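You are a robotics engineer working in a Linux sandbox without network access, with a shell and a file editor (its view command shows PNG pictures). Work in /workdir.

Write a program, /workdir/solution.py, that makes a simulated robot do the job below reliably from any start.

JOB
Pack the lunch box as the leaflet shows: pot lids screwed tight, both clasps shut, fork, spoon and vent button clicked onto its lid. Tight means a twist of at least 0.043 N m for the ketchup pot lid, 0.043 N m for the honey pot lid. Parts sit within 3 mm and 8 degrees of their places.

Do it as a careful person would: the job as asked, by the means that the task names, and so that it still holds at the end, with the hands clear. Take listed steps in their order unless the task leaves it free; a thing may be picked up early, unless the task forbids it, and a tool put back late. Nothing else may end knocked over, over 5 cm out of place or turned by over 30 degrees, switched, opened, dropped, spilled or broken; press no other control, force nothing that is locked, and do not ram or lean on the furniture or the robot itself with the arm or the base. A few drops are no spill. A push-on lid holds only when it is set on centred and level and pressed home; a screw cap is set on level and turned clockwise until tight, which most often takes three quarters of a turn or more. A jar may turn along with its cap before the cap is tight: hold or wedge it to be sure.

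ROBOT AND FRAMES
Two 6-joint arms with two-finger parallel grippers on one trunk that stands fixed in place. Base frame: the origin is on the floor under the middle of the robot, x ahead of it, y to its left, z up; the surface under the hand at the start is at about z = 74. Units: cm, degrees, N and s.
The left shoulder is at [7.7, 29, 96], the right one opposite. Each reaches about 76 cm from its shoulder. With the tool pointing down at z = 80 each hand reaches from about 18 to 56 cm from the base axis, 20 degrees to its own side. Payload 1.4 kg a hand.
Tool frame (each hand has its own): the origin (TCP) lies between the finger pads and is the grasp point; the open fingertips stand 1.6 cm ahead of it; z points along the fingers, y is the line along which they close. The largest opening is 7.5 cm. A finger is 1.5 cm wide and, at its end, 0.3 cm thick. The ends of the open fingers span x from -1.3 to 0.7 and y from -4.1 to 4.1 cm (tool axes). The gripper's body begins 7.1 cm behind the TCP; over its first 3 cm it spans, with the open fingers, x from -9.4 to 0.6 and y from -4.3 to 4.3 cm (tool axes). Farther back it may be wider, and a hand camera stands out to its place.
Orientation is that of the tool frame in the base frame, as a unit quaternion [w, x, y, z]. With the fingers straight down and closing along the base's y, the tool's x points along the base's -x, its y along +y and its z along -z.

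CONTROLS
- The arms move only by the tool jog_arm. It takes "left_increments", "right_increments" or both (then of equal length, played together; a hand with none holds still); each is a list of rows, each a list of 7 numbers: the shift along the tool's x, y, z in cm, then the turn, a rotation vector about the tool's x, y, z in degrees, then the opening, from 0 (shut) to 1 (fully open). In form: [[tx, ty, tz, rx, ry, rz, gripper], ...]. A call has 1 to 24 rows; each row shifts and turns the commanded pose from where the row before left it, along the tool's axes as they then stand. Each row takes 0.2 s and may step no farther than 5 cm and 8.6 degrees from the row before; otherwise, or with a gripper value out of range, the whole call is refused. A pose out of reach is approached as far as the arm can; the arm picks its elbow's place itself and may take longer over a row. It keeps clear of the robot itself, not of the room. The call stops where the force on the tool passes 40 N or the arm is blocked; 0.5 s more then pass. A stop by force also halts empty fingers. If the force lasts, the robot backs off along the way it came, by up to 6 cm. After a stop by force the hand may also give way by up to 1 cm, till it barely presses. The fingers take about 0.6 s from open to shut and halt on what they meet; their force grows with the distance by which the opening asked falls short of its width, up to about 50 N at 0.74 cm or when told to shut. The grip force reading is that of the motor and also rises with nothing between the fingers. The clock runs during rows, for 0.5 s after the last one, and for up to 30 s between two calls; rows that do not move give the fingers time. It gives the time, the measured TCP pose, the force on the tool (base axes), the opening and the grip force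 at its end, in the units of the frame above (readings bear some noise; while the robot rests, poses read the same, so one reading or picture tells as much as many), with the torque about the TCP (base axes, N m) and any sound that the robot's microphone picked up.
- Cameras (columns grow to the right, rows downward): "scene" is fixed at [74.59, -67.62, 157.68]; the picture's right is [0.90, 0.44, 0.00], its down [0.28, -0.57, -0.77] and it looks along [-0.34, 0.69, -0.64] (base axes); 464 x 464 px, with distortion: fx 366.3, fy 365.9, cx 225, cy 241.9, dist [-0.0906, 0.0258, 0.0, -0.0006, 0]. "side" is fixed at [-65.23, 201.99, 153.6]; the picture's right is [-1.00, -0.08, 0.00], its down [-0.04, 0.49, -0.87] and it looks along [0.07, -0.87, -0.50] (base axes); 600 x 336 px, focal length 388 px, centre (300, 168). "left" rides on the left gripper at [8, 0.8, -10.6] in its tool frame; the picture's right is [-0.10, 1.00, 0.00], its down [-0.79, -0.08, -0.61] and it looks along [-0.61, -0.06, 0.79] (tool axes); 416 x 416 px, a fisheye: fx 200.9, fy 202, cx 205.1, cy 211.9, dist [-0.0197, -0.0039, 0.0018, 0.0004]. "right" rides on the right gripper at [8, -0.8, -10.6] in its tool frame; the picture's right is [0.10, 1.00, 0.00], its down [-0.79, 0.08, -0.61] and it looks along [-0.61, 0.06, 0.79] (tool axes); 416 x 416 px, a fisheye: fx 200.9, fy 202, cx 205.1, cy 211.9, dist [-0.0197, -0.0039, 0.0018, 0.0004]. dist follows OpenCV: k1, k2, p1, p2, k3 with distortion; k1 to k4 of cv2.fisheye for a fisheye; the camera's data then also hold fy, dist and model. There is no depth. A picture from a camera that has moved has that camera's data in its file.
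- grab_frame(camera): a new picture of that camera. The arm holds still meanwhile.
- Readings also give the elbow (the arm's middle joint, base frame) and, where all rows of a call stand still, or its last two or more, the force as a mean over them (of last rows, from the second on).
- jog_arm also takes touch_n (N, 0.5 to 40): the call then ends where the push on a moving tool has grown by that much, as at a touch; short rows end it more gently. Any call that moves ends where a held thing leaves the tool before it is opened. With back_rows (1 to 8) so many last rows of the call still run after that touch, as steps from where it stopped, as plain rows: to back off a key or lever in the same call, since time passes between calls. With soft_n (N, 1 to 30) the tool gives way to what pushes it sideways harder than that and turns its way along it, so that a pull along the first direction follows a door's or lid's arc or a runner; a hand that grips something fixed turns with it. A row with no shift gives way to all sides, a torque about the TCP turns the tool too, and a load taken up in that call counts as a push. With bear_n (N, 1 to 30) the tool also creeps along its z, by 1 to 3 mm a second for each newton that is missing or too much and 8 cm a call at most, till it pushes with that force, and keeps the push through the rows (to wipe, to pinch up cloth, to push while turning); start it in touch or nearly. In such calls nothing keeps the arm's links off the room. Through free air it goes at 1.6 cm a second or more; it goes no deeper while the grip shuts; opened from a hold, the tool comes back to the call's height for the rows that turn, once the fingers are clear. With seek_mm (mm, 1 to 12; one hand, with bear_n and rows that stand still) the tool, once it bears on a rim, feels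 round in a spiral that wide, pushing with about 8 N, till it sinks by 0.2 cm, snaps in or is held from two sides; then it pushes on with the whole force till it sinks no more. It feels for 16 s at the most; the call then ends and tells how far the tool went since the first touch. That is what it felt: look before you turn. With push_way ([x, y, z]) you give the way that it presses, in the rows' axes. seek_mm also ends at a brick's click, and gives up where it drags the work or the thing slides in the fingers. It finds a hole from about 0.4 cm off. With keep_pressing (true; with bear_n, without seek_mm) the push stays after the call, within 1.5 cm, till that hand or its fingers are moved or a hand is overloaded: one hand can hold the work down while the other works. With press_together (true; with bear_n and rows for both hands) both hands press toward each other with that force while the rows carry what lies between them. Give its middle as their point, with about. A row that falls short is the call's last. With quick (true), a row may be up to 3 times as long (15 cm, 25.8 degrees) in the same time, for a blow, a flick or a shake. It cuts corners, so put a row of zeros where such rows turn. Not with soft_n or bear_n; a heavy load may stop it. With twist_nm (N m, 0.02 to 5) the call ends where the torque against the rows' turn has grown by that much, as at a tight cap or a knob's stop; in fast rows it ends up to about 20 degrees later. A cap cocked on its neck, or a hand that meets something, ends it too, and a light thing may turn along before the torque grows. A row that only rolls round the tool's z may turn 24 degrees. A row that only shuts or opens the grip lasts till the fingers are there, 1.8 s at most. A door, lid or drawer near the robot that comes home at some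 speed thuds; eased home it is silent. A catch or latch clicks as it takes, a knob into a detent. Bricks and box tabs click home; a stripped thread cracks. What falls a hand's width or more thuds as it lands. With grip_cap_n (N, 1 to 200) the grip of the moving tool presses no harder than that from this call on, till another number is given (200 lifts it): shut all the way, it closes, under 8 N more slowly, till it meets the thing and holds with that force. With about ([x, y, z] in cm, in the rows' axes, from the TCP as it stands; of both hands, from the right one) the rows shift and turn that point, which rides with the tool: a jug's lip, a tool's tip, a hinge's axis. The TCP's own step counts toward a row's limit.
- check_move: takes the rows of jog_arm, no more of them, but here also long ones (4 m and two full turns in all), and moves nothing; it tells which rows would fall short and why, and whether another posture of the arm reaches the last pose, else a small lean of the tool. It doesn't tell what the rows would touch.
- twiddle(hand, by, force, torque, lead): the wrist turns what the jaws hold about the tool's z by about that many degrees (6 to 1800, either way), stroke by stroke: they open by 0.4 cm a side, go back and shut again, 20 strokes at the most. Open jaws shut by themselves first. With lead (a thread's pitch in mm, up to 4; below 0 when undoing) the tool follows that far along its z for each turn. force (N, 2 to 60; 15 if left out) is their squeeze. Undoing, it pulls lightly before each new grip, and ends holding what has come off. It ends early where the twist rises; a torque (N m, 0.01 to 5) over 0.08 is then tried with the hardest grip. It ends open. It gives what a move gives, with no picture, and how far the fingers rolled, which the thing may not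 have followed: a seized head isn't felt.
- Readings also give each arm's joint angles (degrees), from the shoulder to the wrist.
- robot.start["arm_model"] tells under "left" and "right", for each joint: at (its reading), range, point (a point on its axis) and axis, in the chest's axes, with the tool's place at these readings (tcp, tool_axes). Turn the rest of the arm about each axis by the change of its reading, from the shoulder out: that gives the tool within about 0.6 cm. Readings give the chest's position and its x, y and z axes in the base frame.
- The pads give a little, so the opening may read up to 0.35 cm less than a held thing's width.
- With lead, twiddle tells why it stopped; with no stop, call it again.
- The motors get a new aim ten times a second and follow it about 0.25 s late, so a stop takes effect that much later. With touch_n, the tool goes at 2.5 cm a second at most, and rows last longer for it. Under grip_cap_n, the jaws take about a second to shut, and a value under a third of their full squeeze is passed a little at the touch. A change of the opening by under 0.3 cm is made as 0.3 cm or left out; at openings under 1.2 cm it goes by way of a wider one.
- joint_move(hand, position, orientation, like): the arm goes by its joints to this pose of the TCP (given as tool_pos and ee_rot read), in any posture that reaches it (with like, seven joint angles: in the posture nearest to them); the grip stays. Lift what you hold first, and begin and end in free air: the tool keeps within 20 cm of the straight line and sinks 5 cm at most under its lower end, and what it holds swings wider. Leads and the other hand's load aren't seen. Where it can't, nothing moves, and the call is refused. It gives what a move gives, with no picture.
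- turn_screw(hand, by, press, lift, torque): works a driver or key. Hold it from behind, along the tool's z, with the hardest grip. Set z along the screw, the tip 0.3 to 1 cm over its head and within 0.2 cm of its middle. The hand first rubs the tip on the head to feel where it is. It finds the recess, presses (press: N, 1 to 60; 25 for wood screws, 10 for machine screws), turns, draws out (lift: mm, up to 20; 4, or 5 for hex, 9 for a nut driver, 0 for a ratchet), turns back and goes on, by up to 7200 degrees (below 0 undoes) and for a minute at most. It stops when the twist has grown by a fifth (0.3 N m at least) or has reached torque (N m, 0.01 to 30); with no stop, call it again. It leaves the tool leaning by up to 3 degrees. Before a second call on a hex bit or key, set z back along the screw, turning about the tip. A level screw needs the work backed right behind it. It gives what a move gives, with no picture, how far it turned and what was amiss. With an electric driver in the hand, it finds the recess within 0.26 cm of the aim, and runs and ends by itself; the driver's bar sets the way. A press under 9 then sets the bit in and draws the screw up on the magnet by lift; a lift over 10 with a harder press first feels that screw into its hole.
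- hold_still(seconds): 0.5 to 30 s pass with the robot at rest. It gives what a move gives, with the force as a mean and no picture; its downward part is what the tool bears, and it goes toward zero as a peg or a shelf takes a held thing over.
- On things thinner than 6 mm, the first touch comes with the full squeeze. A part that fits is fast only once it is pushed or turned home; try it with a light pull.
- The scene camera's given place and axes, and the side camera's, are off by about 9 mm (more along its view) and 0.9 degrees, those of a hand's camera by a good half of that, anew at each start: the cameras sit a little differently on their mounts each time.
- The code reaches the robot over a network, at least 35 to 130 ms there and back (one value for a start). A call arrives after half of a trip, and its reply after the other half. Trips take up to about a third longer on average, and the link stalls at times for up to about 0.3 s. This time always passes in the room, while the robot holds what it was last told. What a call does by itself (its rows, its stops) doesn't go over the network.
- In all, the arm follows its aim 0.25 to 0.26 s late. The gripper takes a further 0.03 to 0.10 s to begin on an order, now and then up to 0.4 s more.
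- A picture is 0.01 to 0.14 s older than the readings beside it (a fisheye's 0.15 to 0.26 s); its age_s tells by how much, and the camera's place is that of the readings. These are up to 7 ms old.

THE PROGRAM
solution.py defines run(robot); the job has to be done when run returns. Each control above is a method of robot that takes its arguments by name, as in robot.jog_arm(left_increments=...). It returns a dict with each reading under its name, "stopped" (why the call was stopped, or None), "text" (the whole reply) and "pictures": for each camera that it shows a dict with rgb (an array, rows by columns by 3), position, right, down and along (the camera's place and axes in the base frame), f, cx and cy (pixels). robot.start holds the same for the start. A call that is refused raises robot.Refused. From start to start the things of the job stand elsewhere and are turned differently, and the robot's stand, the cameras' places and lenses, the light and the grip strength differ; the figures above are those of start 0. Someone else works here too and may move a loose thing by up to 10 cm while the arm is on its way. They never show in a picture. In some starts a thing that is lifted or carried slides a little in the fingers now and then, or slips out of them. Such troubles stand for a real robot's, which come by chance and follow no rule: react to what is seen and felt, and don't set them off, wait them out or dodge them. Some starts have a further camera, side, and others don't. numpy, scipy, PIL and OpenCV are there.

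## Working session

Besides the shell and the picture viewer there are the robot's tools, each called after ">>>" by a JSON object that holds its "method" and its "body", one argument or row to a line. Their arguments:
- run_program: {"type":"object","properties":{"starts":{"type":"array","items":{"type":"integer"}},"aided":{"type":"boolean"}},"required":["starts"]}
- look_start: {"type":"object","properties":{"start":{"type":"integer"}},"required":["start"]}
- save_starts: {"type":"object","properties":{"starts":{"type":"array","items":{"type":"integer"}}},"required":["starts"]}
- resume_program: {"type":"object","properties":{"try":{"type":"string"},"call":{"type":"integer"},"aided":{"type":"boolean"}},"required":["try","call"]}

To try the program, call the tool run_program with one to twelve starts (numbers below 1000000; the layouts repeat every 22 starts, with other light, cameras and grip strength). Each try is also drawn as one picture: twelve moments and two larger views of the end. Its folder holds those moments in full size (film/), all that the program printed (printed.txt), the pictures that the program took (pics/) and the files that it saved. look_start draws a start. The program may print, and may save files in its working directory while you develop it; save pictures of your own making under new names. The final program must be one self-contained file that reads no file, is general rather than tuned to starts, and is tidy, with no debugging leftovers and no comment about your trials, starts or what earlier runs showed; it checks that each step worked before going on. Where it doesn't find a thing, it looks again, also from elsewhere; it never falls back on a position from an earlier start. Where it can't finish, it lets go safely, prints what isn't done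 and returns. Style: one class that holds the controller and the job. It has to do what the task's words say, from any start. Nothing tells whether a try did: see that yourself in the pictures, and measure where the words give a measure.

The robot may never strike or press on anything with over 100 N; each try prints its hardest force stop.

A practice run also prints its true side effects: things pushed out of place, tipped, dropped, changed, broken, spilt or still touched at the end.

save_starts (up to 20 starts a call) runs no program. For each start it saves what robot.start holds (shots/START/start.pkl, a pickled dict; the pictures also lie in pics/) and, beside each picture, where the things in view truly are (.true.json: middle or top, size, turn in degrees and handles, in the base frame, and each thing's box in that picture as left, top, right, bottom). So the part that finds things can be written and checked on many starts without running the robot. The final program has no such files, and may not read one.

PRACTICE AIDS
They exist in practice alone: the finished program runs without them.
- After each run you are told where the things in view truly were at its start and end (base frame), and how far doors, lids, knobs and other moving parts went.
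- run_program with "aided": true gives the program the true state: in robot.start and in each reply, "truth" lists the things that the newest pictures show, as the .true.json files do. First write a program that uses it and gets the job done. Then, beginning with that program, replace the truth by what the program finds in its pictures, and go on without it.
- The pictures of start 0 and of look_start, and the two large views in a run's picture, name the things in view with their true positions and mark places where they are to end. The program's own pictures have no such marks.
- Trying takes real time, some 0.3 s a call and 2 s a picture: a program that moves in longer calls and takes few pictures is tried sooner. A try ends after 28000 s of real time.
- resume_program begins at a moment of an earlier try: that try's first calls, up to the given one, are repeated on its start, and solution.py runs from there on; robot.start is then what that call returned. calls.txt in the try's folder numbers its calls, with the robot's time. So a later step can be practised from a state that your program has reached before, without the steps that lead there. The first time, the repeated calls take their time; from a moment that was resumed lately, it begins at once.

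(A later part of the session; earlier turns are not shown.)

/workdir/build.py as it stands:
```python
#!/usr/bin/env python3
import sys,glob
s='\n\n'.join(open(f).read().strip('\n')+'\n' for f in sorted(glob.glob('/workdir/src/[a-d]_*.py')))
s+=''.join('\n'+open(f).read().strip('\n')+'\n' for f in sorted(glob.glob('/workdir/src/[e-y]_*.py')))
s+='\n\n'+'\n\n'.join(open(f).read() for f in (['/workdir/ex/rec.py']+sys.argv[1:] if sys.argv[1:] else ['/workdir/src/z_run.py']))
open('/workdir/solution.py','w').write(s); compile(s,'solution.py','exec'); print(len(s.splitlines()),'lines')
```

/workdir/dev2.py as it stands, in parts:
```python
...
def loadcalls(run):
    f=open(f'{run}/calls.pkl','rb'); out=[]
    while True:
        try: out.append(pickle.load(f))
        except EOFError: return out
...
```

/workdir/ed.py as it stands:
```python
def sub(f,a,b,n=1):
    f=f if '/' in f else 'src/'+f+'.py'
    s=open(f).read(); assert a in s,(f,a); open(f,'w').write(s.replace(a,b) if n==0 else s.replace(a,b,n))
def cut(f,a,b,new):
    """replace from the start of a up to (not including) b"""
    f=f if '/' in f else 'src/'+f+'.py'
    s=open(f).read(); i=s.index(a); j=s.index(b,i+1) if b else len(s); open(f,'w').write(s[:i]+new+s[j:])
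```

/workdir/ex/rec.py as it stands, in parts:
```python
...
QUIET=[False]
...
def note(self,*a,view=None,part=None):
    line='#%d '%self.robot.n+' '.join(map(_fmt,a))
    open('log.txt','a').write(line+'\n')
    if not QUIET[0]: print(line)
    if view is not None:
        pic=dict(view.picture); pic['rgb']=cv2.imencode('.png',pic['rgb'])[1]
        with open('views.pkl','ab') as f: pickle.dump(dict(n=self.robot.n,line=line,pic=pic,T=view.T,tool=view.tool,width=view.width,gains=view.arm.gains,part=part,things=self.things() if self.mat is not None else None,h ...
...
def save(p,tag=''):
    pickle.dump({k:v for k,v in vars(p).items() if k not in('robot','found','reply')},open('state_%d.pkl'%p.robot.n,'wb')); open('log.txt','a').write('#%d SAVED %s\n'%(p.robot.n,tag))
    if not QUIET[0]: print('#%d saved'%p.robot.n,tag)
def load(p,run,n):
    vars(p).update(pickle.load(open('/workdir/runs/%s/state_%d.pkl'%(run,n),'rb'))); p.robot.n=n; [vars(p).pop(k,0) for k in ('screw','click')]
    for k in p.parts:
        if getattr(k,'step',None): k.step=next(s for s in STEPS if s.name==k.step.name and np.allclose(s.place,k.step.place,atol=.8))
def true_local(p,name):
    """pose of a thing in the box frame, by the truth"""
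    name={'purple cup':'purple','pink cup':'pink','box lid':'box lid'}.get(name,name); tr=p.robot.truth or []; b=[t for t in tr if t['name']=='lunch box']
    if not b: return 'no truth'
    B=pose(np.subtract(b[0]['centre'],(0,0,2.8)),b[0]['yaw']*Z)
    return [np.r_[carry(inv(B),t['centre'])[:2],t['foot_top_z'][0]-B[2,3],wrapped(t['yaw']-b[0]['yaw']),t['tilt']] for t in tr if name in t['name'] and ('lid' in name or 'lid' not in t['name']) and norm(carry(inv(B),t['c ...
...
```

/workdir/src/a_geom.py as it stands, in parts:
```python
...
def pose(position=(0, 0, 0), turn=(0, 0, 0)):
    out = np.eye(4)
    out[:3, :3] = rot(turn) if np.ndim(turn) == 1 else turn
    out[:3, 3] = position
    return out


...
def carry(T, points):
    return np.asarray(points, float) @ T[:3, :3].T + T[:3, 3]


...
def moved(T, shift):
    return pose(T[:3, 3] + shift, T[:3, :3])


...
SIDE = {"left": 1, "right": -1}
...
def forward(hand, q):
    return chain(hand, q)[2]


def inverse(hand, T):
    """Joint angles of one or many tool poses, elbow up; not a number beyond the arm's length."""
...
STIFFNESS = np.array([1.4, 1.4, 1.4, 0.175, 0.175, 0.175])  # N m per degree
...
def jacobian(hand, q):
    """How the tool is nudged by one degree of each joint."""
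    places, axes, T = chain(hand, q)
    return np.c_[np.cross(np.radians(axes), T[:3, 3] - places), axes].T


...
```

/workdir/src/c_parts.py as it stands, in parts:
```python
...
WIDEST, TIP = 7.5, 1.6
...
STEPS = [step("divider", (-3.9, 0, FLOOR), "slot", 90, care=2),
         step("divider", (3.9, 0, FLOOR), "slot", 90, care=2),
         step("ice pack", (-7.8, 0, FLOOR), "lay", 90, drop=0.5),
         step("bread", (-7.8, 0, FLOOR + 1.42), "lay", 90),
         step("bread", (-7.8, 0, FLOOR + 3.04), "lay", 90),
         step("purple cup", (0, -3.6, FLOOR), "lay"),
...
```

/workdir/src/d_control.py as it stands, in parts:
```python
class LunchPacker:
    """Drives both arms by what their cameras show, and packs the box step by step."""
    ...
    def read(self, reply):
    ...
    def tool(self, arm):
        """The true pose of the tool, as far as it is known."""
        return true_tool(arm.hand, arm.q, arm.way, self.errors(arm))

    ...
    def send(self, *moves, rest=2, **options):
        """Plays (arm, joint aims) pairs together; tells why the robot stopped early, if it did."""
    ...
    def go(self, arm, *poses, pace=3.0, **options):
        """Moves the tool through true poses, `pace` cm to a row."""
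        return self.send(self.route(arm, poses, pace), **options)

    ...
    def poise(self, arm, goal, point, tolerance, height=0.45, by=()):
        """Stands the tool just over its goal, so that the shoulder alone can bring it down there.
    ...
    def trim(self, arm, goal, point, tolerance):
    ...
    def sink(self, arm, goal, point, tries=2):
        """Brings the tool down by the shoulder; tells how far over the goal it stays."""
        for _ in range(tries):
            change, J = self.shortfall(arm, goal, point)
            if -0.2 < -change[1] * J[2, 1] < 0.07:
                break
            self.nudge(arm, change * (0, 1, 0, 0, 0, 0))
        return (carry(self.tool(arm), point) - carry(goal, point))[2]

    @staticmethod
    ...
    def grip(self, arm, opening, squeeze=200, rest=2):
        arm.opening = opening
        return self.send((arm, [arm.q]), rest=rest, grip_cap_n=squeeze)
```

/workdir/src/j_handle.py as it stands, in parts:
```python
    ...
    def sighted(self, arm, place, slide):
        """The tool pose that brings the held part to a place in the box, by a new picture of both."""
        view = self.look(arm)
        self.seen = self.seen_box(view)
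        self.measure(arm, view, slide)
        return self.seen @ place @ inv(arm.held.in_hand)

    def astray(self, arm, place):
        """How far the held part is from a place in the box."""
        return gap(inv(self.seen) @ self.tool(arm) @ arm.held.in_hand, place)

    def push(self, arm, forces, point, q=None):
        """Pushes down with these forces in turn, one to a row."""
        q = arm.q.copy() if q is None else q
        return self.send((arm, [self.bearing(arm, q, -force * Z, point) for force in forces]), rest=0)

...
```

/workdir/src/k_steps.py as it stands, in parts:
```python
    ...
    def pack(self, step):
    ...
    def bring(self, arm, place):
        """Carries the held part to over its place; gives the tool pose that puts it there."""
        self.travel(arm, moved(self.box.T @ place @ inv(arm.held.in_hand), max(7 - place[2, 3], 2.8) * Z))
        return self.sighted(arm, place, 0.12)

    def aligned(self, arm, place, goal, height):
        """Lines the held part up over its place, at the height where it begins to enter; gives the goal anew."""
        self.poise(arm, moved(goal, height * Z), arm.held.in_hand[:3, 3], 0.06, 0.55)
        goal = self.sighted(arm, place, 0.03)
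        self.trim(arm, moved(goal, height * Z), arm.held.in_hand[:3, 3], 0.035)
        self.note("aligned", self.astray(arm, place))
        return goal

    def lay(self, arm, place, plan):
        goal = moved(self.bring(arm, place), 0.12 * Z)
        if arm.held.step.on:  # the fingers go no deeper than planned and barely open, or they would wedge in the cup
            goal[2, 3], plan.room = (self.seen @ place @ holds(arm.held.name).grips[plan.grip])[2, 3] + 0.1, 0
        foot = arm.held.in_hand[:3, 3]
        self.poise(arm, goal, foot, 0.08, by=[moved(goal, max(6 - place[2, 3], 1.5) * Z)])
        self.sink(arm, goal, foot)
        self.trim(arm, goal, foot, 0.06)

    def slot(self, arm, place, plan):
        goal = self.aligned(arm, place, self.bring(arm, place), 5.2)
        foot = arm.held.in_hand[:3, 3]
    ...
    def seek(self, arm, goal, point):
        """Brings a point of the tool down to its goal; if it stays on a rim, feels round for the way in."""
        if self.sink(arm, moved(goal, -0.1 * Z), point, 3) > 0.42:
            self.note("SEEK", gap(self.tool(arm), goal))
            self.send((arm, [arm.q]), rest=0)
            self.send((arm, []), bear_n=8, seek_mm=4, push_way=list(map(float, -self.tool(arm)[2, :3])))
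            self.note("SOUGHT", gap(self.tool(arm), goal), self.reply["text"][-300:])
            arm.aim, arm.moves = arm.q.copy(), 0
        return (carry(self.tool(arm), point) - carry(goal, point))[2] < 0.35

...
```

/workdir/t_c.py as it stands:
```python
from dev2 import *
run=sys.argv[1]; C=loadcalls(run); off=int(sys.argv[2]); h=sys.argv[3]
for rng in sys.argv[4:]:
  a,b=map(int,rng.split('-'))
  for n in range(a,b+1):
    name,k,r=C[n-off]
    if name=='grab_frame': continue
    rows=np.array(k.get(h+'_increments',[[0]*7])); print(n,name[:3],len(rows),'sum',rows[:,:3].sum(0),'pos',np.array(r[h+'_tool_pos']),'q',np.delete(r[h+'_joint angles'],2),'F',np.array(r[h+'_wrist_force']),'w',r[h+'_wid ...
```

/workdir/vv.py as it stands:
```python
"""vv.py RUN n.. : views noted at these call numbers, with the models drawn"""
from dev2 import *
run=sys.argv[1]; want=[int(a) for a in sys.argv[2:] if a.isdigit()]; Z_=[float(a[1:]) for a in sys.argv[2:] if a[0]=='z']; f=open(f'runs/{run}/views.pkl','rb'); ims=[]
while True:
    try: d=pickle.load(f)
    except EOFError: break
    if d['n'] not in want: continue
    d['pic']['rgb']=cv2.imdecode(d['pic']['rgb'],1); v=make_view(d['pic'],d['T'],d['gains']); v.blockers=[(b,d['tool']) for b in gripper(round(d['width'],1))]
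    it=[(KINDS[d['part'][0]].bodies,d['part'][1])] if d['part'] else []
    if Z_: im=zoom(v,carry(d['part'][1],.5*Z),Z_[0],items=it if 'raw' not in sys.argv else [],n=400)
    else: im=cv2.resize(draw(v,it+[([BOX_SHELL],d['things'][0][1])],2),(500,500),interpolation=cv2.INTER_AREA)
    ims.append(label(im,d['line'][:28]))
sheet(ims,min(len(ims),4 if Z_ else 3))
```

View /workdir/runs/035_start3/film.png

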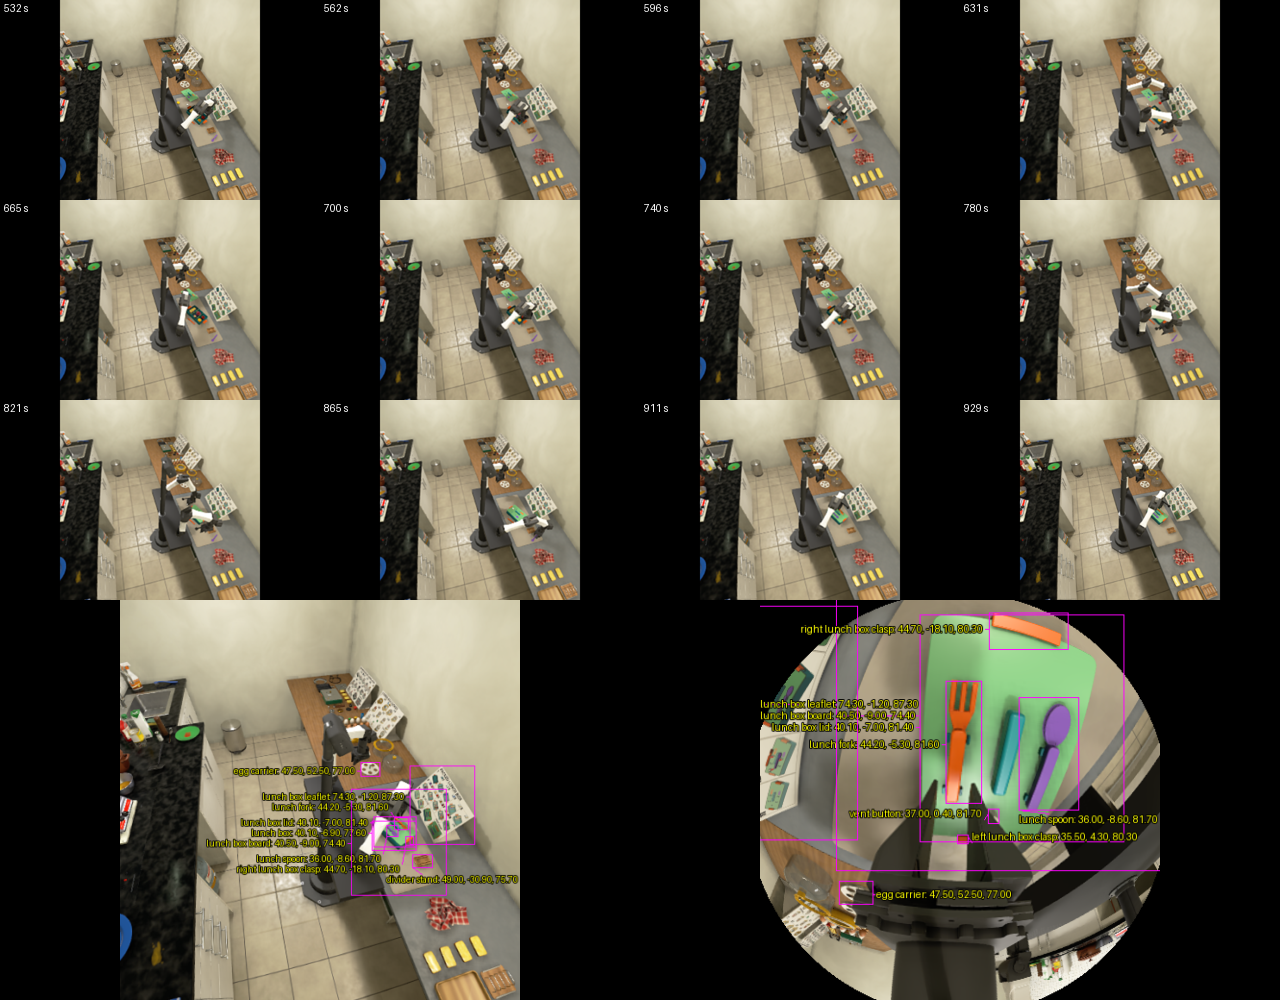

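```bash
cd /workdir && python3 t_c.py 035_start3 449 right 516-531 | cut -c1-200; python3 - <<'E'
from dev2 import *
C=loadcalls('035_start3')
print(C[462-449][2]['text'][-500:]); print(C[529-449][2]['text'][:300])
for t in C[-1][2].get('truth',[]) or C[-2][2]['truth']:
    if any(k in t['name'] for k in('spoon','fork','button','box lid')): print(t)
E
python3 vv.py 035_start3 522 533 546 564 z14 raw
```

```text
Traceback (most recent call last):
  File "/workdir/t_c.py", line 2, in <module>
    run=sys.argv[1]; C=loadcalls(run); off=int(sys.argv[2]); h=sys.argv[3]
                       ~~~~~~~~~^^^^^
  File "/workdir/dev2.py", line 36, in loadcalls
    f=open(f'{run}/calls.pkl','rb'); out=[]
FileNotFoundError: [Errno 2] No such file or directory: '035_start3/calls.pkl'
Traceback (most recent call last):
  File "<stdin>", line 2, in <module>
  File "/workdir/dev2.py", line 36, in loadcalls
    f=open(f'{run}/calls.pkl','rb'); out=[]
FileNotFoundError: [Errno 2] No such file or directory: '035_start3/calls.pkl'
```

View /workdir/v/a.png

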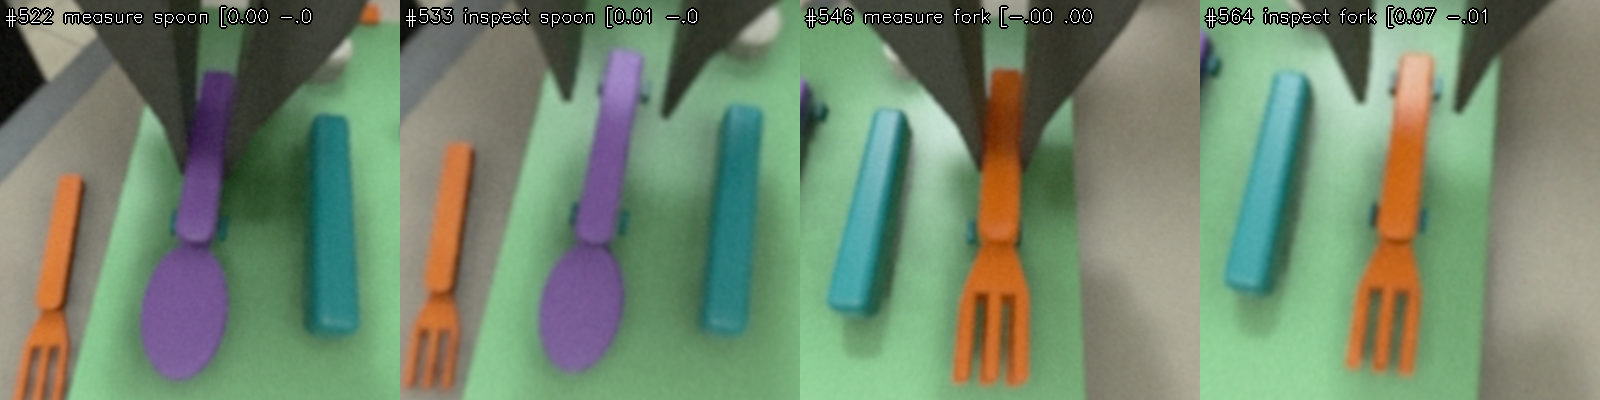

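```bash
cd /workdir && python3 t_c.py runs/035_start3 449 right 516-531 | cut -c1-200; python3 - <<'E'
from dev2 import *
C=loadcalls('runs/035_start3')
print(C[462-449][2]['text'][-300:]); print(C[529-449][2]['text'][:100])
for t in C[-1][2].get('truth',[]) or C[-2][2]['truth']:
    if any(k in t['name'] for k in('spoon','fork','button','box lid')): print(t)
for n in (507,):
  for t in C[n-449][2]['truth']:
    if any(k in t['name'] for k in('spoon',)): print(t)
E
```

```text
516 jog 2 sum [ 0.31 -0.46  1.56] pos [35.5  -6.68 83.51] q [ 44.3  33.8  94.3  53.7  89.3 -69.6] F [-1.3 -0.1  2.4] w 1.22 28.2 
517 jog 2 sum [ 0.05 -0.05 -0.09] pos [35.48 -6.79 83.42] q [ 44.3  34.   94.3  53.7  89.6 -69.6] F [-0.6 -1.1  0.4] w 1.22 28.1 
518 jog 2 sum [ 0.01 -0.12 -0.04] pos [35.63 -6.77 83.39] q [ 44.3  34.1  94.3  53.4  89.8 -69.6] F [-0.3  0.4  0.8] w 1.22 28.2 
519 jog 2 sum [-0.02  0.13  0.01] pos [35.47 -6.89 83.36] q [ 44.3  34.1  94.3  53.9  89.8 -69.6] F [-2.3 -2.1  0.5] w 1.22 28.6 
520 jog 2 sum [-0.04 -0.1   0.01] pos [35.61 -6.79 83.34] q [ 44.3  34.1  94.3  53.4  89.7 -69.6] F [-2.3 -2.1  0.5] w 1.22 28.1 
521 jog 2 sum [0.01 0.09 0.  ] pos [35.57 -6.83 83.29] q [ 44.3  34.1  94.5  53.3  89.7 -69.6] F [0.4 1.9 1.3] w 1.22 27.7 
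523 jog 2 sum [ 0.01  0.04 -0.01] pos [35.53 -6.85 83.27] q [ 44.3  34.1  94.5  53.4  89.7 -69.6] F [ 0.5 -0.4  0.9] w 1.22 28.0 
524 jog 2 sum [0.02 0.06 0.58] pos [35.53 -6.82 83.22] q [ 44.3  34.2  94.5  53.4  89.7 -69.6] F [-1.7 -1.3  2.7] w 1.22 28.7 
525 jog 2 sum [0.04 0.11 0.41] pos [35.54 -6.81 83.23] q [ 44.3  34.2  94.5  53.3  89.7 -69.6] F [-1.5 -0.2  4.9] w 1.22 28.3 
526 jog 3 sum [-0.55  0.87  1.69] pos [35.44 -6.74 83.05] q [ 44.3  34.3  94.8  52.9  89.4 -69.6] F [ 2.2  2.3 12.3] w 1.22 28.1 
527 jog 3 sum [-0.17  0.79  1.82] pos [35.34 -6.68 82.95] q [ 44.4  34.4  94.8  52.9  89.2 -69.6] F [-0.1  0.3 19.8] w 1.22 28.6 
528 jog 3 sum [-0.12  0.8   1.81] pos [35.28 -6.75 82.8 ] q [ 44.3  34.5  94.9  52.9  88.9 -69.8] F [-1.1 -1.  25.3] w 1.22 28.2 
529 jog 3 sum [-0.04  0.5   1.12] pos [35.05 -6.92 82.35] q [ 44.3  35.2  95.1  52.9  88.8 -69.7] F [ 1.   0.5 29.7] w 1.22 28.8 
530 jog 3 sum [ 0.32 -2.64 -6.83] pos [35.53 -6.94 83.12] q [ 44.   34.4  94.4  53.5  89.4 -69.8] F [-4.8 -3.6  0.8] w 1.22 28.8 
531 jog 3 sum [ 0.22 -0.38 -0.8 ] pos [35.57 -6.95 83.15] q [ 44.   34.3  94.4  53.5  89.4 -69.8] F [-1.  -0.6 -0.5] w 2.41 0.0 
]
right_elbow: [29.79, -31.9, 110.83]
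left joints allow a turn about the tool's z of: [180.0, -50.0]
right joints allow a turn about the tool's z of: [140.0, -100.0]
chest position: [0.03, -0.0, 96.0]
chest axes: [[1.0, 0.0, 0.0], [0.0, 1.0, 0.0001], [0.0, -0.0001, 1.0]]
heard: click
stops so far: 1
clock: 888.0
left_tool_pos: [25.42, 38.44, 98.82]
left_ee_rot: [0.003, -0.006, 1.0, 0.023]
left_wris
{'name': 'lunch box lid', 'centre': [40.1, -7.0, 81.4], 'size': [23.7, 15.2, 2.8], 'yaw': -67.0, 'tilt': 0, 'foot_top_z': [80.0, 82.8]}
{'name': 'lunch fork', 'centre': [44.2, -5.3, 81.6], 'size': [11.4, 2.1, 1.1], 'yaw': -67.0, 'tilt': 0, 'foot_top_z': [81.0, 82.1]}
{'name': 'lunch spoon', 'centre': [36.0, -8.6, 81.7], 'size': [11.4, 2.7, 1.1], 'yaw': -68.0, 'tilt': 0, 'foot_top_z': [81.2, 82.3]}
{'name': 'vent button', 'centre': [37.0, 0.4, 81.7], 'size': [2.2, 2.2, 1.4], 'yaw': -47.0, 'tilt': 0, 'foot_top_z': [81.0, 82.4]}
{'name': 'lunch spoon', 'centre': [48.0, -40.9, 75.3], 'size': [11.4, 2.7, 1.1], 'yaw': -150.0, 'tilt': 0, 'foot_top_z': [74.8, 75.9]}
```

```bash
cd /workdir
python3 - <<'E'
from ed import *
sub('k_steps','''        self.poise(arm, moved(goal, height * Z), arm.held.in_hand[:3, 3], 0.06, 0.55)
        goal = self.sighted(arm, place, 0.03)
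        self.trim(arm, moved(goal, height * Z), arm.held.in_hand[:3, 3], 0.035)
''','''        foot = arm.held.in_hand[:3, 3]
        self.poise(arm, moved(goal, height * Z), foot, 0.06, 0.55)
        if self.above(arm, goal, foot) < height:
            self.sink(arm, moved(goal, (height + 0.4) * Z), foot)
        goal = self.sighted(arm, place, 0.03)
        self.trim(arm, moved(goal, height * Z), arm.held.in_hand[:3, 3], 0.035)
''')
sub('d_control','''        return (carry(self.tool(arm), point) - carry(goal, point))[2]
''','''        return self.above(arm, goal, point)

    def above(self, arm, goal, point):
        return (carry(self.tool(arm), point) - carry(goal, point))[2]
''')
sub('k_steps','''        return (carry(self.tool(arm), point) - carry(goal, point))[2] < 0.35''','''        return self.above(arm, goal, point) < 0.35''')
E
cat > ex/e14.py <<'E'
def tr(p,arm,tag,name):
    p.robot.grab_frame(camera=arm.hand); p.note(tag,arm.width,p.reply[arm.hand+'_grasp_force'],arm.force,*true_local(p,name))
def click(self, arm, place, plan):
    name=arm.held.name; foot=arm.held.in_hand[:3,3]
    off=moved(place,OFF[name]*Y)
    goal = self.aligned(arm, off, self.bring(arm, off), 0.75); tr(self,arm,'aligned',name)
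    self.seek(arm, goal, foot); self.note('sunk',self.astray(arm,place)); tr(self,arm,'sunk',name)
    q=arm.q.copy()
    for f in (4,8,12,16,20,25):
        self.push(arm,(f,f,f),TIP*Z,q); self.note('press',f,self.astray(arm,place)); tr(self,arm,'   ',name)
    self.push(arm,(10,0,0),TIP*Z); self.note('eased',self.astray(arm,place)); tr(self,arm,'   ',name)
    self.grip(arm,0,1,rest=4); tr(self,arm,'light',name)
    self.go(arm, moved(self.tool(arm), 2.0 * Z), pace=0.6); self.note('tug',self.astray(arm,place)); tr(self,arm,'   ',name)
    arm.opening=2.5; self.send((arm,[]))
LunchPacker.click=click
OFF={'vent button':0.,'spoon':0.22,'fork':0.}
@guarded
def run(p):
    QUIET[0]=True; load(p,'035_start3',468); p.read(p.robot.start)
    for st in STEPS[14:]:
        p.pack(st); save(p,st.name)
E
./build.py ex/e14.py
```

```text
1931 lines
```

>>> {"method": "resume_program", "body": {
  "try": "035_start3",
  "call": 468,
  "aided": true
}}

```text
start 3: the program ran to its end; ended at 964 s after 139 calls; force stops 0; side effects: none; picture: runs/036_start3/film.png
truly, at the start (base frame, cm): lunch box middle [48.5, -9.0, 77.6], turned -90.0 degrees; divider middle [49.0, -29.3, 77.5], turned -90.0 degrees; divider middle [49.0, -33.7, 77.5], turned -90.0 degrees; ice pack middle [55.9, -47.4, 75.2], turned 128.0 degrees; egg bread finger middle [35.4, -47.2, 75.3], turned -95.0 degrees; egg bread finger middle [34.4, -40.9, 75.6], turned -95.0 degrees; pink snack cup middle [24.9, -16.5, 76.1], turned -144.0 degrees; purple snack cup middle [29.3, -31.8, 76.1], turned -139.0 degrees; cherry tomato middle [36.7, -27.5, 76.2], turned -90.0 degrees; round cheese middle [22.5, -2.5, 75.5], turned -86.0 degrees; ketchup pot middle [26.6, -24.2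, 76.5], turned 91.0 degrees; honey pot middle [25.7, 8.2, 76.5], turned 161.0 degrees; lunch box lid middle [45.6, 29.4, 76.1], turned -76.0 degrees; ketchup pot lid middle [54.2, 11.2, 75.4], turned -70.0 degrees; honey pot lid middle [24.4, 19.1, 75.4], turned -51.0 degrees; lunch fork middle [36.3, -1.0, 75.3], turned -90.0 degrees
truly, at the end (base frame, cm): lunch box middle [40.2, -6.9, 77.6], turned -68.0 degrees; lunch box lid middle [40.2, -6.9, 81.4], turned -68.0 degrees; lunch fork middle [44.2, -5.2, 81.6], turned -68.0 degrees; lunch spoon middle [36.1, -8.5, 81.9], turned -64.0 degrees; vent button middle [37.1, 0.5, 81.7], turned -45.0 degrees; left lunch box clasp middle [35.6, 4.3, 80.3], turned to -0.0 degrees (shut 0.0, open 100.0); lunch box board middle [40.5, -9.0, 74.4], turned -90.0 degrees; right lunch box clasp middle [44.8, -18.1, 80.3], turned to 0.0 degrees (shut 0.0, open 100.0); divider stand middle [49.0, -30.9, 75.7], turned -90.0 degrees; lunch box leaflet middle [74.3, -1.2, 87.3], turned -96.0 degrees; egg carrier middle [47.5, 52.5, 77.0], turned -90.0 degrees
truly, parts that move: left lunch box clasp turns from 0 (shut) to 100 (open) degrees: 100 at the start, -0 to 100 on the way, -0 at the end; right lunch box clasp turns from 0 (shut) to 100 (open) degrees: 100 at the start, -0 to 100 on the way, 0 at the end
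```

```bash
cd /workdir && grep -v -e PLAN -e locate -e ' down' runs/036_start3/log.txt | cut -c1-330
```

```text
#476 picked [-.20 .24 -.01 -.02 .60 .01] 1.94 27.30
#479 measure vent button [0.10 -.01 .03 -.25 .36 -.01] 0.87 0.48
#483 measure vent button [0.02 -.01 .01 .31 .03 .08] 0.94 0.45
#484 aligned [0.14 .08 1.29 -.60 -1.11 -.10]
#485 aligned 2.11 32.70 [-1.20 .20 .50] [-7.95 .08 7.50 23.0 2.00]
#488 sunk [-.11 -.04 .04 -1.30 .36 -.11]
#489 sunk 2.11 32.30 [-3.00 2.30 3.60] [-8.12 -.06 6.30 23.0 1.00]
#490 press 4 [-.03 -.08 -.06 -1.43 .16 -.09]
#491     2.11 32.00 [-.69 .61 7.95] [-8.12 -.06 6.30 23.0 1.00]
#492 press 8 [-.01 -.10 -.11 -1.50 .13 -.09]
#493     2.11 32.10 [2.30 -2.90 13.1] [-8.12 -.06 6.30 23.0 1.00]
#494 press 12 [-.03 -.10 -.19 -1.52 .18 -.10]
#495     2.11 32.00 [0.25 -.06 14.5] [-8.12 -.06 6.30 23.0 1.00]
#496 press 16 [-.05 -.12 -.27 -1.55 .24 -.09]
#497     2.11 31.70 [-.11 -.50 18.6] [-8.12 -.06 6.30 23.0 1.00]
#498 press 20 [-.02 -.13 -.43 -1.60 .21 -.08]
#499     2.11 32.10 [-.68 .34 22.1] [-8.12 -.06 6.20 23.0 1.00]
#500 press 25 [-.13 -.18 -.57 -1.70 .40 -.02]
#501     2.11 32.50 [-.91 .88 26.2] [-8.12 -.06 6.20 23.0 1.00]
#502 eased [-.05 -.11 -.16 -1.54 .27 -.09]
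#503     2.11 31.80 [-4.10 4.90 2.60] [-8.12 -.06 6.20 23.0 1.00]
#505 light 2.17 4.90 [-.67 .71 1.48] [-8.12 -.06 6.20 23.0 1.00]
#506 tug [-.01 -.10 .48 -1.60 .39 -.11]
#507     2.17 5.30 [-.71 .80 -4.90] [-7.98 -.01 6.40 23.0 1.00]
#508 put [-.01 -.10 .24 -1.62 .44 -.09] 66.31 0.78
#511 inspect vent button [0.07 .00 .01 -.09 .09 -.46] 0.91 0.42
#511 END vent button [0.07 .00 .01 -.09 .09 -.46] [-7.98 -.01 6.20 23.0 .00]
#511 SAVED vent button
#520 picked [-.00 -.20 .12 .11 -.24 -.08] 1.23 27.90
#523 measure spoon [-.05 .01 -.13 1.23 .41 .79] 0.96 0.30
#531 measure spoon [0.01 -.01 -.01 .78 .19 .32] 1.00 0.31
#533 aligned [0.02 .04 .86 1.18 .73 -.08]
#534 aligned 1.22 27.80 [-2.30 -2.60 .40] [0.06 -4.12 6.90 1.00 2.00]
#537 SEEK [0.10 -.11 .51 .28 -.83 .03]
#539 SOUGHT [0.08 -.05 .42 .34 -2.00 -.70] 8, 89.8, -69.9]
right_elbow: [17.91, -18.4, 118.0]
right joints allow a turn about the tool's z of: [200.0, -40.0]
the right tool went since the first touch: [0.03, -0.04, -0.05]
chest position: [0.02, -0.0, 96.0]
chest axes: [[1.0, 0.0, 0.0001], [0.0, 1.0, 0.0], [-0.0001, 0.0, 1.0]]
stops so far: 1
#539 sunk [0.09 .31 .44 1.97 -.47 -.70]
#540 sunk 1.22 27.60 [-1.48 .07 10.2] [0.06 -4.12 6.80 1.00 1.00]
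#541 press 4 [-.04 .26 .36 1.84 -.45 -.44]
#542     1.22 27.90 [-2.96 -2.72 17.1] [0.06 -4.12 6.80 1.00 .00]
#543 press 8 [-.02 .24 .33 1.52 -.51 -.40]
#544     1.22 27.40 [-2.68 -2.36 20.4] [0.06 -4.12 6.80 1.00 .00]
#545 press 12 [-.04 .21 .28 1.49 -.52 -.44]
#546     1.22 27.60 [-1.29 -1.44 24.8] [0.06 -4.12 6.80 1.00 .00]
#547 press 16 [0.03 .09 -.03 .93 -.74 -.50]
#548     1.22 27.70 [-2.54 -2.10 27.2] [0.06 -4.12 6.80 1.00 1.00]
#549 press 20 [0.04 -.15 -.24 .63 -.82 -.36]
#550     1.23 28.00 [0.26 -.16 30.8] [0.06 -4.12 6.80 1.00 1.00]
#551 press 25 [0.04 -.16 -.29 .56 -.79 -.32]
#552     1.23 28.50 [-1.45 -1.39 34.9] [0.06 -4.12 6.80 1.00 1.00]
#553 eased [-.04 .28 .36 1.79 -.92 -.22]
#554     1.23 28.10 [-3.80 -5.20 12.8] [0.06 -4.12 6.80 1.00 1.00]
#556 light 1.29 4.70 [-1.18 -.80 8.40] [0.06 -4.12 6.80 1.00 .00]
#557 tug [-.07 -.02 .06 .71 -.74 -.04]
#558     1.29 4.20 [-.17 -.26 -1.13] [-.05 -4.40 6.80 1.00 1.00]
#559 put [-.07 -.28 .12 -.06 -.66 .11] 94.62 1.50
#562 inspect spoon [-.14 -.04 .02 -.11 -.03 4.03] 0.90 0.29
#562 END spoon [-.14 -.04 .02 -.11 -.03 4.03] [-.01 -4.31 6.20 4.00 4.00]
#562 SAVED spoon
#567 picked [0.21 .24 -.11 -.35 .30 -.05] 1.23 28.40
#570 measure fork [-.05 -.03 .12 -.29 -.04 -.32] 0.99 0.33
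#579 measure fork [-.02 .02 -.01 -.54 .35 .21] 0.94 0.30
#580 aligned [-.00 -.07 .55 -.68 -.47 -.07]
#581 aligned 1.22 27.80 [0.90 .50 -.80] [0.01 4.31 6.70 .00 .00]
#584 sunk [-.00 -.04 .14 -.90 -.55 .03]
#585 sunk 1.22 28.40 [-3.80 -3.60 3.40] [0.01 4.31 6.40 1.00 .00]
#586 press 4 [-.08 -.04 .06 -.95 -.34 .04]
#587     1.22 27.40 [-1.93 -1.54 5.59] [0.01 4.31 6.30 1.00 .00]
#588 press 8 [-.07 -.05 -.01 -.97 -.28 -.00]
#589     1.22 27.60 [2.60 2.50 11.8] [0.01 4.31 6.30 .00 .00]
#590 press 12 [-.12 -.09 -.08 -1.06 -.25 .04]
#591     1.22 28.40 [1.01 .38 14.7] [0.01 4.31 6.30 .00 .00]
#592 press 16 [-.07 -.08 -.26 -.87 -.21 .05]
#593     1.22 27.90 [0.71 .96 18.1] [0.01 4.31 6.20 .00 .00]
#594 press 20 [-.15 -.09 -.31 -.88 -.21 .13]
#595     1.22 28.00 [-.89 -1.26 21.2] [0.01 4.31 6.20 .00 .00]
#596 press 25 [-.11 -.22 -.42 -1.35 -.28 .17]
#597     1.22 27.40 [-2.56 -2.57 25.0] [0.01 4.31 6.20 .00 .00]
#598 eased [-.06 -.03 -.00 -.96 -.40 .11]
#599     1.22 28.20 [-7.00 -5.70 .90] [0.01 4.31 6.20 .00 .00]
#601 light 1.27 5.20 [-1.35 -1.20 .79] [0.05 4.40 6.20 .00 .00]
#602 tug [-.07 -.30 .86 -1.96 -.38 .10]
#603     1.35 5.10 [-3.20 -3.04 -5.84] [0.07 4.18 6.50 .00 3.00]
#604 put [-.18 .04 .30 -1.42 -.17 .07] 61.90 1.50
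#607 inspect fork [-.11 -.00 .04 .11 .01 .02] 0.92 0.30
#607 END fork [-.11 -.00 .04 .11 .01 .02] [-.08 4.35 6.20 .00 .00]
#607 SAVED fork
wall 249 cpu 4
```

```bash
cd /workdir && python3 t_c.py runs/036_start3 468 right 569-584 523-533| cut -c1-150; python3 - <<'E'
from dev2 import *
C=loadcalls('runs/036_start3')
print([l for l in C[539-468][2]['text'].split('\n') if not l.startswith(('left','right_','chest'))])
import pickle
s=pickle.load(open('runs/036_start3/state_607.pkl','rb'))
for a in s['arms']: print(a.play,a.aim-a.q,a.moves)
E
```

```text
569 jog 20 sum [  0.29 -14.93  -4.18] pos [43.7  -3.57 84.14] q [ 40.4  53.1  59.2  69.8  90.4 -73. ] F [-2.1 -1.2  0.6] w 1.23 28.1 
571 jog 3 sum [-0.73 -0.18 -0.14] pos [43.47 -3.27 83.08] q [ 40.9  52.2  63.3  65.5  90.4 -72.8] F [ 6.3  4.1 -1. ] w 1.22 27.8 
572 jog 2 sum [0.1  0.3  1.08] pos [43.49 -3.3  82.94] q [ 40.9  52.2  63.6  65.1  90.6 -72.5] F [2.1 2.1 1.1] w 1.22 27.8 
573 jog 2 sum [0.04 0.08 0.01] pos [43.49 -3.28 82.92] q [ 40.9  52.1  63.8  64.9  90.6 -72.5] F [4.5 5.  2.6] w 1.22 27.1 
574 jog 2 sum [ 0.04  0.12 -0.01] pos [43.48 -3.34 82.94] q [ 40.9  52.1  63.8  65.   90.6 -72.5] F [4.5 4.4 1.7] w 1.22 27.7 
575 jog 2 sum [ 0.03  0.08 -0.  ] pos [43.46 -3.34 82.92] q [ 40.9  52.1  63.8  65.   90.6 -72.5] F [1.6 1.9 1.1] w 1.22 27.9 
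576 jog 2 sum [ 0.02  0.07 -0.  ] pos [43.41 -3.36 82.91] q [ 40.9  52.1  63.9  65.1  90.6 -72.5] F [-2.3 -3.1  0.2] w 1.22 27.8 
577 jog 2 sum [-0.16 -0.53 -0.91] pos [43.46 -3.3  82.96] q [ 40.9  52.   63.9  64.9  90.5 -72.5] F [ 3.2  3.1 -0.6] w 1.22 27.4 
578 jog 2 sum [-0.07 -0.19 -0.73] pos [43.54 -3.3  83.31] q [ 40.9  51.6  63.8  65.1  90.6 -72.5] F [ 1.7  2.3 -1.7] w 1.22 27.4 
580 jog 2 sum [0.17 0.29 0.81] pos [43.47 -3.39 83.28] q [ 40.8  51.7  63.8  65.4  90.6 -72.7] F [ 0.9  0.5 -0.8] w 1.22 27.8 
582 jog 2 sum [0.06 0.3  1.07] pos [43.46 -3.37 83.21] q [ 40.9  51.8  63.8  65.3  90.6 -72.9] F [-1.  -0.5  1.5] w 1.22 27.5 
583 jog 2 sum [0.02 0.1  0.5 ] pos [43.48 -3.39 82.86] q [ 40.8  52.3  63.7  65.2  90.6 -72.8] F [-4.7 -2.9  2.8] w 1.22 28.4 
584 jog 2 sum [-0.01 -0.03  0.17] pos [43.5  -3.38 82.85] q [ 40.8  52.3  63.7  65.1  90.6 -72.8] F [-3.8 -3.6  3.4] w 1.22 28.4 
524 jog 3 sum [ 0.41 -0.4   1.65] pos [35.85 -6.89 83.67] q [ 43.8  33.4  94.6  53.3  89.3 -70.6] F [-2.6 -0.9  1.8] w 1.22 27.2 
525 jog 2 sum [-0.24 -0.24 -0.19] pos [35.89 -6.66 83.61] q [ 43.7  33.4  94.6  52.9  88.7 -70.6] F [-0.6  0.6  0.9] w 1.22 27.6 
526 jog 2 sum [ 0.13  0.08 -0.03] pos [35.9 -6.7 83.6] q [ 43.6  33.4  94.5  53.   88.7 -70.7] F [-1.9 -1.3 -0.6] w 1.22 27.7 
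527 jog 2 sum [-0.04  0.1   0.01] pos [35.86 -6.65 83.61] q [ 43.7  33.4  94.6  53.   88.7 -70.6] F [0.7 0.  1.3] w 1.22 27.3 
528 jog 2 sum [ 0.09  0.05 -0.02] pos [35.9  -6.71 83.6 ] q [ 43.6  33.4  94.6  53.   88.7 -70.7] F [1.8 0.7 1.1] w 1.22 28.2 
529 jog 2 sum [-0.04  0.09  0.01] pos [35.74 -6.85 83.59] q [ 43.5  33.4  94.6  53.3  88.4 -70.7] F [-1.8 -0.3 -1.1] w 1.22 27.9 
530 jog 2 sum [-0.1  -0.22  0.02] pos [35.73 -6.76 83.6 ] q [ 43.6  33.4  94.6  53.2  88.4 -70.7] F [-0.8 -1.2  1.8] w 1.22 27.9 
532 jog 2 sum [-0.04 -0.    0.01] pos [35.74 -6.74 83.58] q [ 43.6  33.4  94.6  53.2  88.3 -70.9] F [-2.7 -2.5  0.7] w 1.22 27.6 
533 jog 2 sum [-0.03 -0.01  0.01] pos [35.75 -6.73 83.58] q [ 43.6  33.4  94.6  53.2  88.3 -71.1] F [-2.3 -2.6  0.4] w 1.22 27.8 
['clock: 903.4', "right joints allow a turn about the tool's z of: [200.0, -40.0]", 'the right tool went since the first touch: [0.03, -0.04, -0.05]', 'stops so far: 1']
[0.33 0.79 0.31 0.33 0.35 0.38] [-0.3  -0.73 -0.    0.24 -0.34 -0.59] 4
[0.24 0.68 0.55 0.19 0.44 0.45] [ 0.17 -1.53 -0.79  0.28  0.09  0.1 ] 2
```

```bash
cd /workdir && cat > t_w.py <<'E'
from dev2 import *
import pickle
run,prev,n0=sys.argv[1],sys.argv[2],int(sys.argv[3])
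C=loadcalls('runs/'+run); s=pickle.load(open(f'runs/{prev}/state_{n0}.pkl','rb'))
for i,h in enumerate(SIDE):
    T=forward(h,s['arms'][i].aim); L=[];W=[];N=[]
    for n,(name,k,r) in enumerate(C[1:]):
        if name!='jog_arm' or h+'_increments' not in k: continue
        if r['stopped']: break
        for row in k[h+'_increments']: T=T@pose(row[:3],row[3:6])
        q=np.delete(r[h+'_joint angles'],2); J=jacobian(h,q)
        F=np.array(r.get(h+'_mean force',r[h+'_wrist_force'])); M=np.array(r[h+'_torque'])
        tau=np.degrees(J[:3].T@F)/100+J[3:].T@M
        L.append(inverse(h,T)-q); W.append(-tau/STIFFNESS); N.append(n+n0+1)
    L,W=np.array(L),np.array(W); print(h,len(L))
    for j in range(6):
        a=np.polyfit(W[:,j],L[:,j],1); print(j,'slope,off',a,'res',np.std(L[:,j]-np.polyval(a,W[:,j])).round(2),'sd',L[:,j].std().round(2),'mad',np.median(np.abs(L[:,j]-np.polyval(a,W[:,j]))).round(2))
E
python3 t_w.py 035_start3 032_start3 449; python3 t_w.py 032_start3 023_start3 248; python3 - <<'E'
from dev2 import *
C=loadcalls('runs/036_start3')
print(C[491-468-1][2]['text']); print(C[491-468-1][2].keys())
E
```

```text
left 42
0 slope,off [1.32 0.03] res 0.3 sd 0.51 mad 0.2
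1 slope,off [ 0.97 -0.68] res 0.59 sd 1.85 mad 0.52
2 slope,off [ 0.76 -0.29] res 0.53 sd 1.1 mad 0.47
3 slope,off [ 0.28 -1.26] res 1.83 sd 2.11 mad 1.09
4 slope,off [ 0.16 -0.44] res 0.53 sd 0.56 mad 0.31
5 slope,off [0.95 0.37] res 0.61 sd 0.84 mad 0.36
right 61
0 slope,off [1.03 0.15] res 0.34 sd 0.87 mad 0.18
1 slope,off [ 0.94 -0.47] res 0.71 sd 2.19 mad 0.47
2 slope,off [0.78 0.12] res 0.62 sd 1.27 mad 0.45
3 slope,off [0.1  0.41] res 1.55 sd 1.62 mad 0.31
4 slope,off [ 0.95 -0.46] res 0.74 sd 1.91 mad 0.44
5 slope,off [ 0.33 -0.12] res 0.44 sd 0.53 mad 0.21
left 29
0 slope,off [0.21 0.19] res 0.21 sd 0.22 mad 0.13
1 slope,off [0.99 0.5 ] res 0.75 sd 2.06 mad 0.42
2 slope,off [0.6 0.3] res 0.6 sd 1.05 mad 0.41
3 slope,off [0.01 0.2 ] res 0.98 sd 0.98 mad 0.37
4 slope,off [ 0.21 -0.13] res 0.25 sd 0.3 mad 0.16
5 slope,off [0.13 0.12] res 0.27 sd 0.28 mad 0.16
right 143
0 slope,off [ 0.71 -0.18] res 0.21 sd 0.26 mad 0.12
1 slope,off [0.57 0.36] res 0.53 sd 0.57 mad 0.36
2 slope,off [-0.   -0.31] res 0.61 sd 0.61 mad 0.32
3 slope,off [0.03 0.38] res 0.52 sd 0.53 mad 0.29
4 slope,off [ 0.19 -0.09] res 0.37 sd 0.4 mad 0.19
5 slope,off [ 0.16 -0.17] res 0.3 sd 0.31 mad 0.15
clock: 835.9
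left_tool_pos: [36.76, 0.08, 82.89]
left_ee_rot: [0.005, 0.55, 0.835, -0.002]
left_wrist_force: [-0.7, 0.9, 7.6]
left_mean force: [-0.69, 0.61, 7.95]
left_torque: [0.04, -0.02, 0.0]
left_width: 2.11
left_grasp_force: 32.0
left_joint angles: [46.3, 50.1, 0.0, 67.4, 61.9, 90.0, -20.5]
left_elbow: [21.4, 13.88, 112.91]
right_tool_pos: [24.58, -38.21, 98.45]
right_ee_rot: [-0.018, 0.001, 1.0, -0.008]
right_wrist_force: [1.8, -0.8, 0.3]
right_mean force: [1.79, -0.4, 0.55]
right_torque: [0.03, -0.03, 0.01]
right_width: 0.0
right_grasp_force: 36.2
right_joint angles: [-18.7, -4.5, 0.0, 108.3, 77.9, 91.5, -18.6]
right_elbow: [5.91, -29.99, 122.3]
left joints allow a turn about the tool's z of: [100.0, -140.0]
chest position: [0.02, -0.0, 96.0]
chest axes: [[1.0, 0.0, 0.0001], [0.0, 1.0, 0.0], [-0.0001, 0.0, 1.0]]
stops so far: 1
dict_keys(['stopped', 'text', 'clock', 'left_tool_pos', 'left_ee_rot', 'left_wrist_force', 'left_mean force', 'left_torque', 'left_width', 'left_grasp_force', 'left_joint angles', 'left_elbow', 'right_tool_pos', 'right_ee_rot', 'right_wrist_force', 'right_mean force', 'right_torque', 'right_width', 'right_grasp_force', 'right_joint angles', 'right_elbow', "left joints allow a turn about the tool's z of", 'chest position', 'chest axes', 'stops so far', 'truth', 'wall'])
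```

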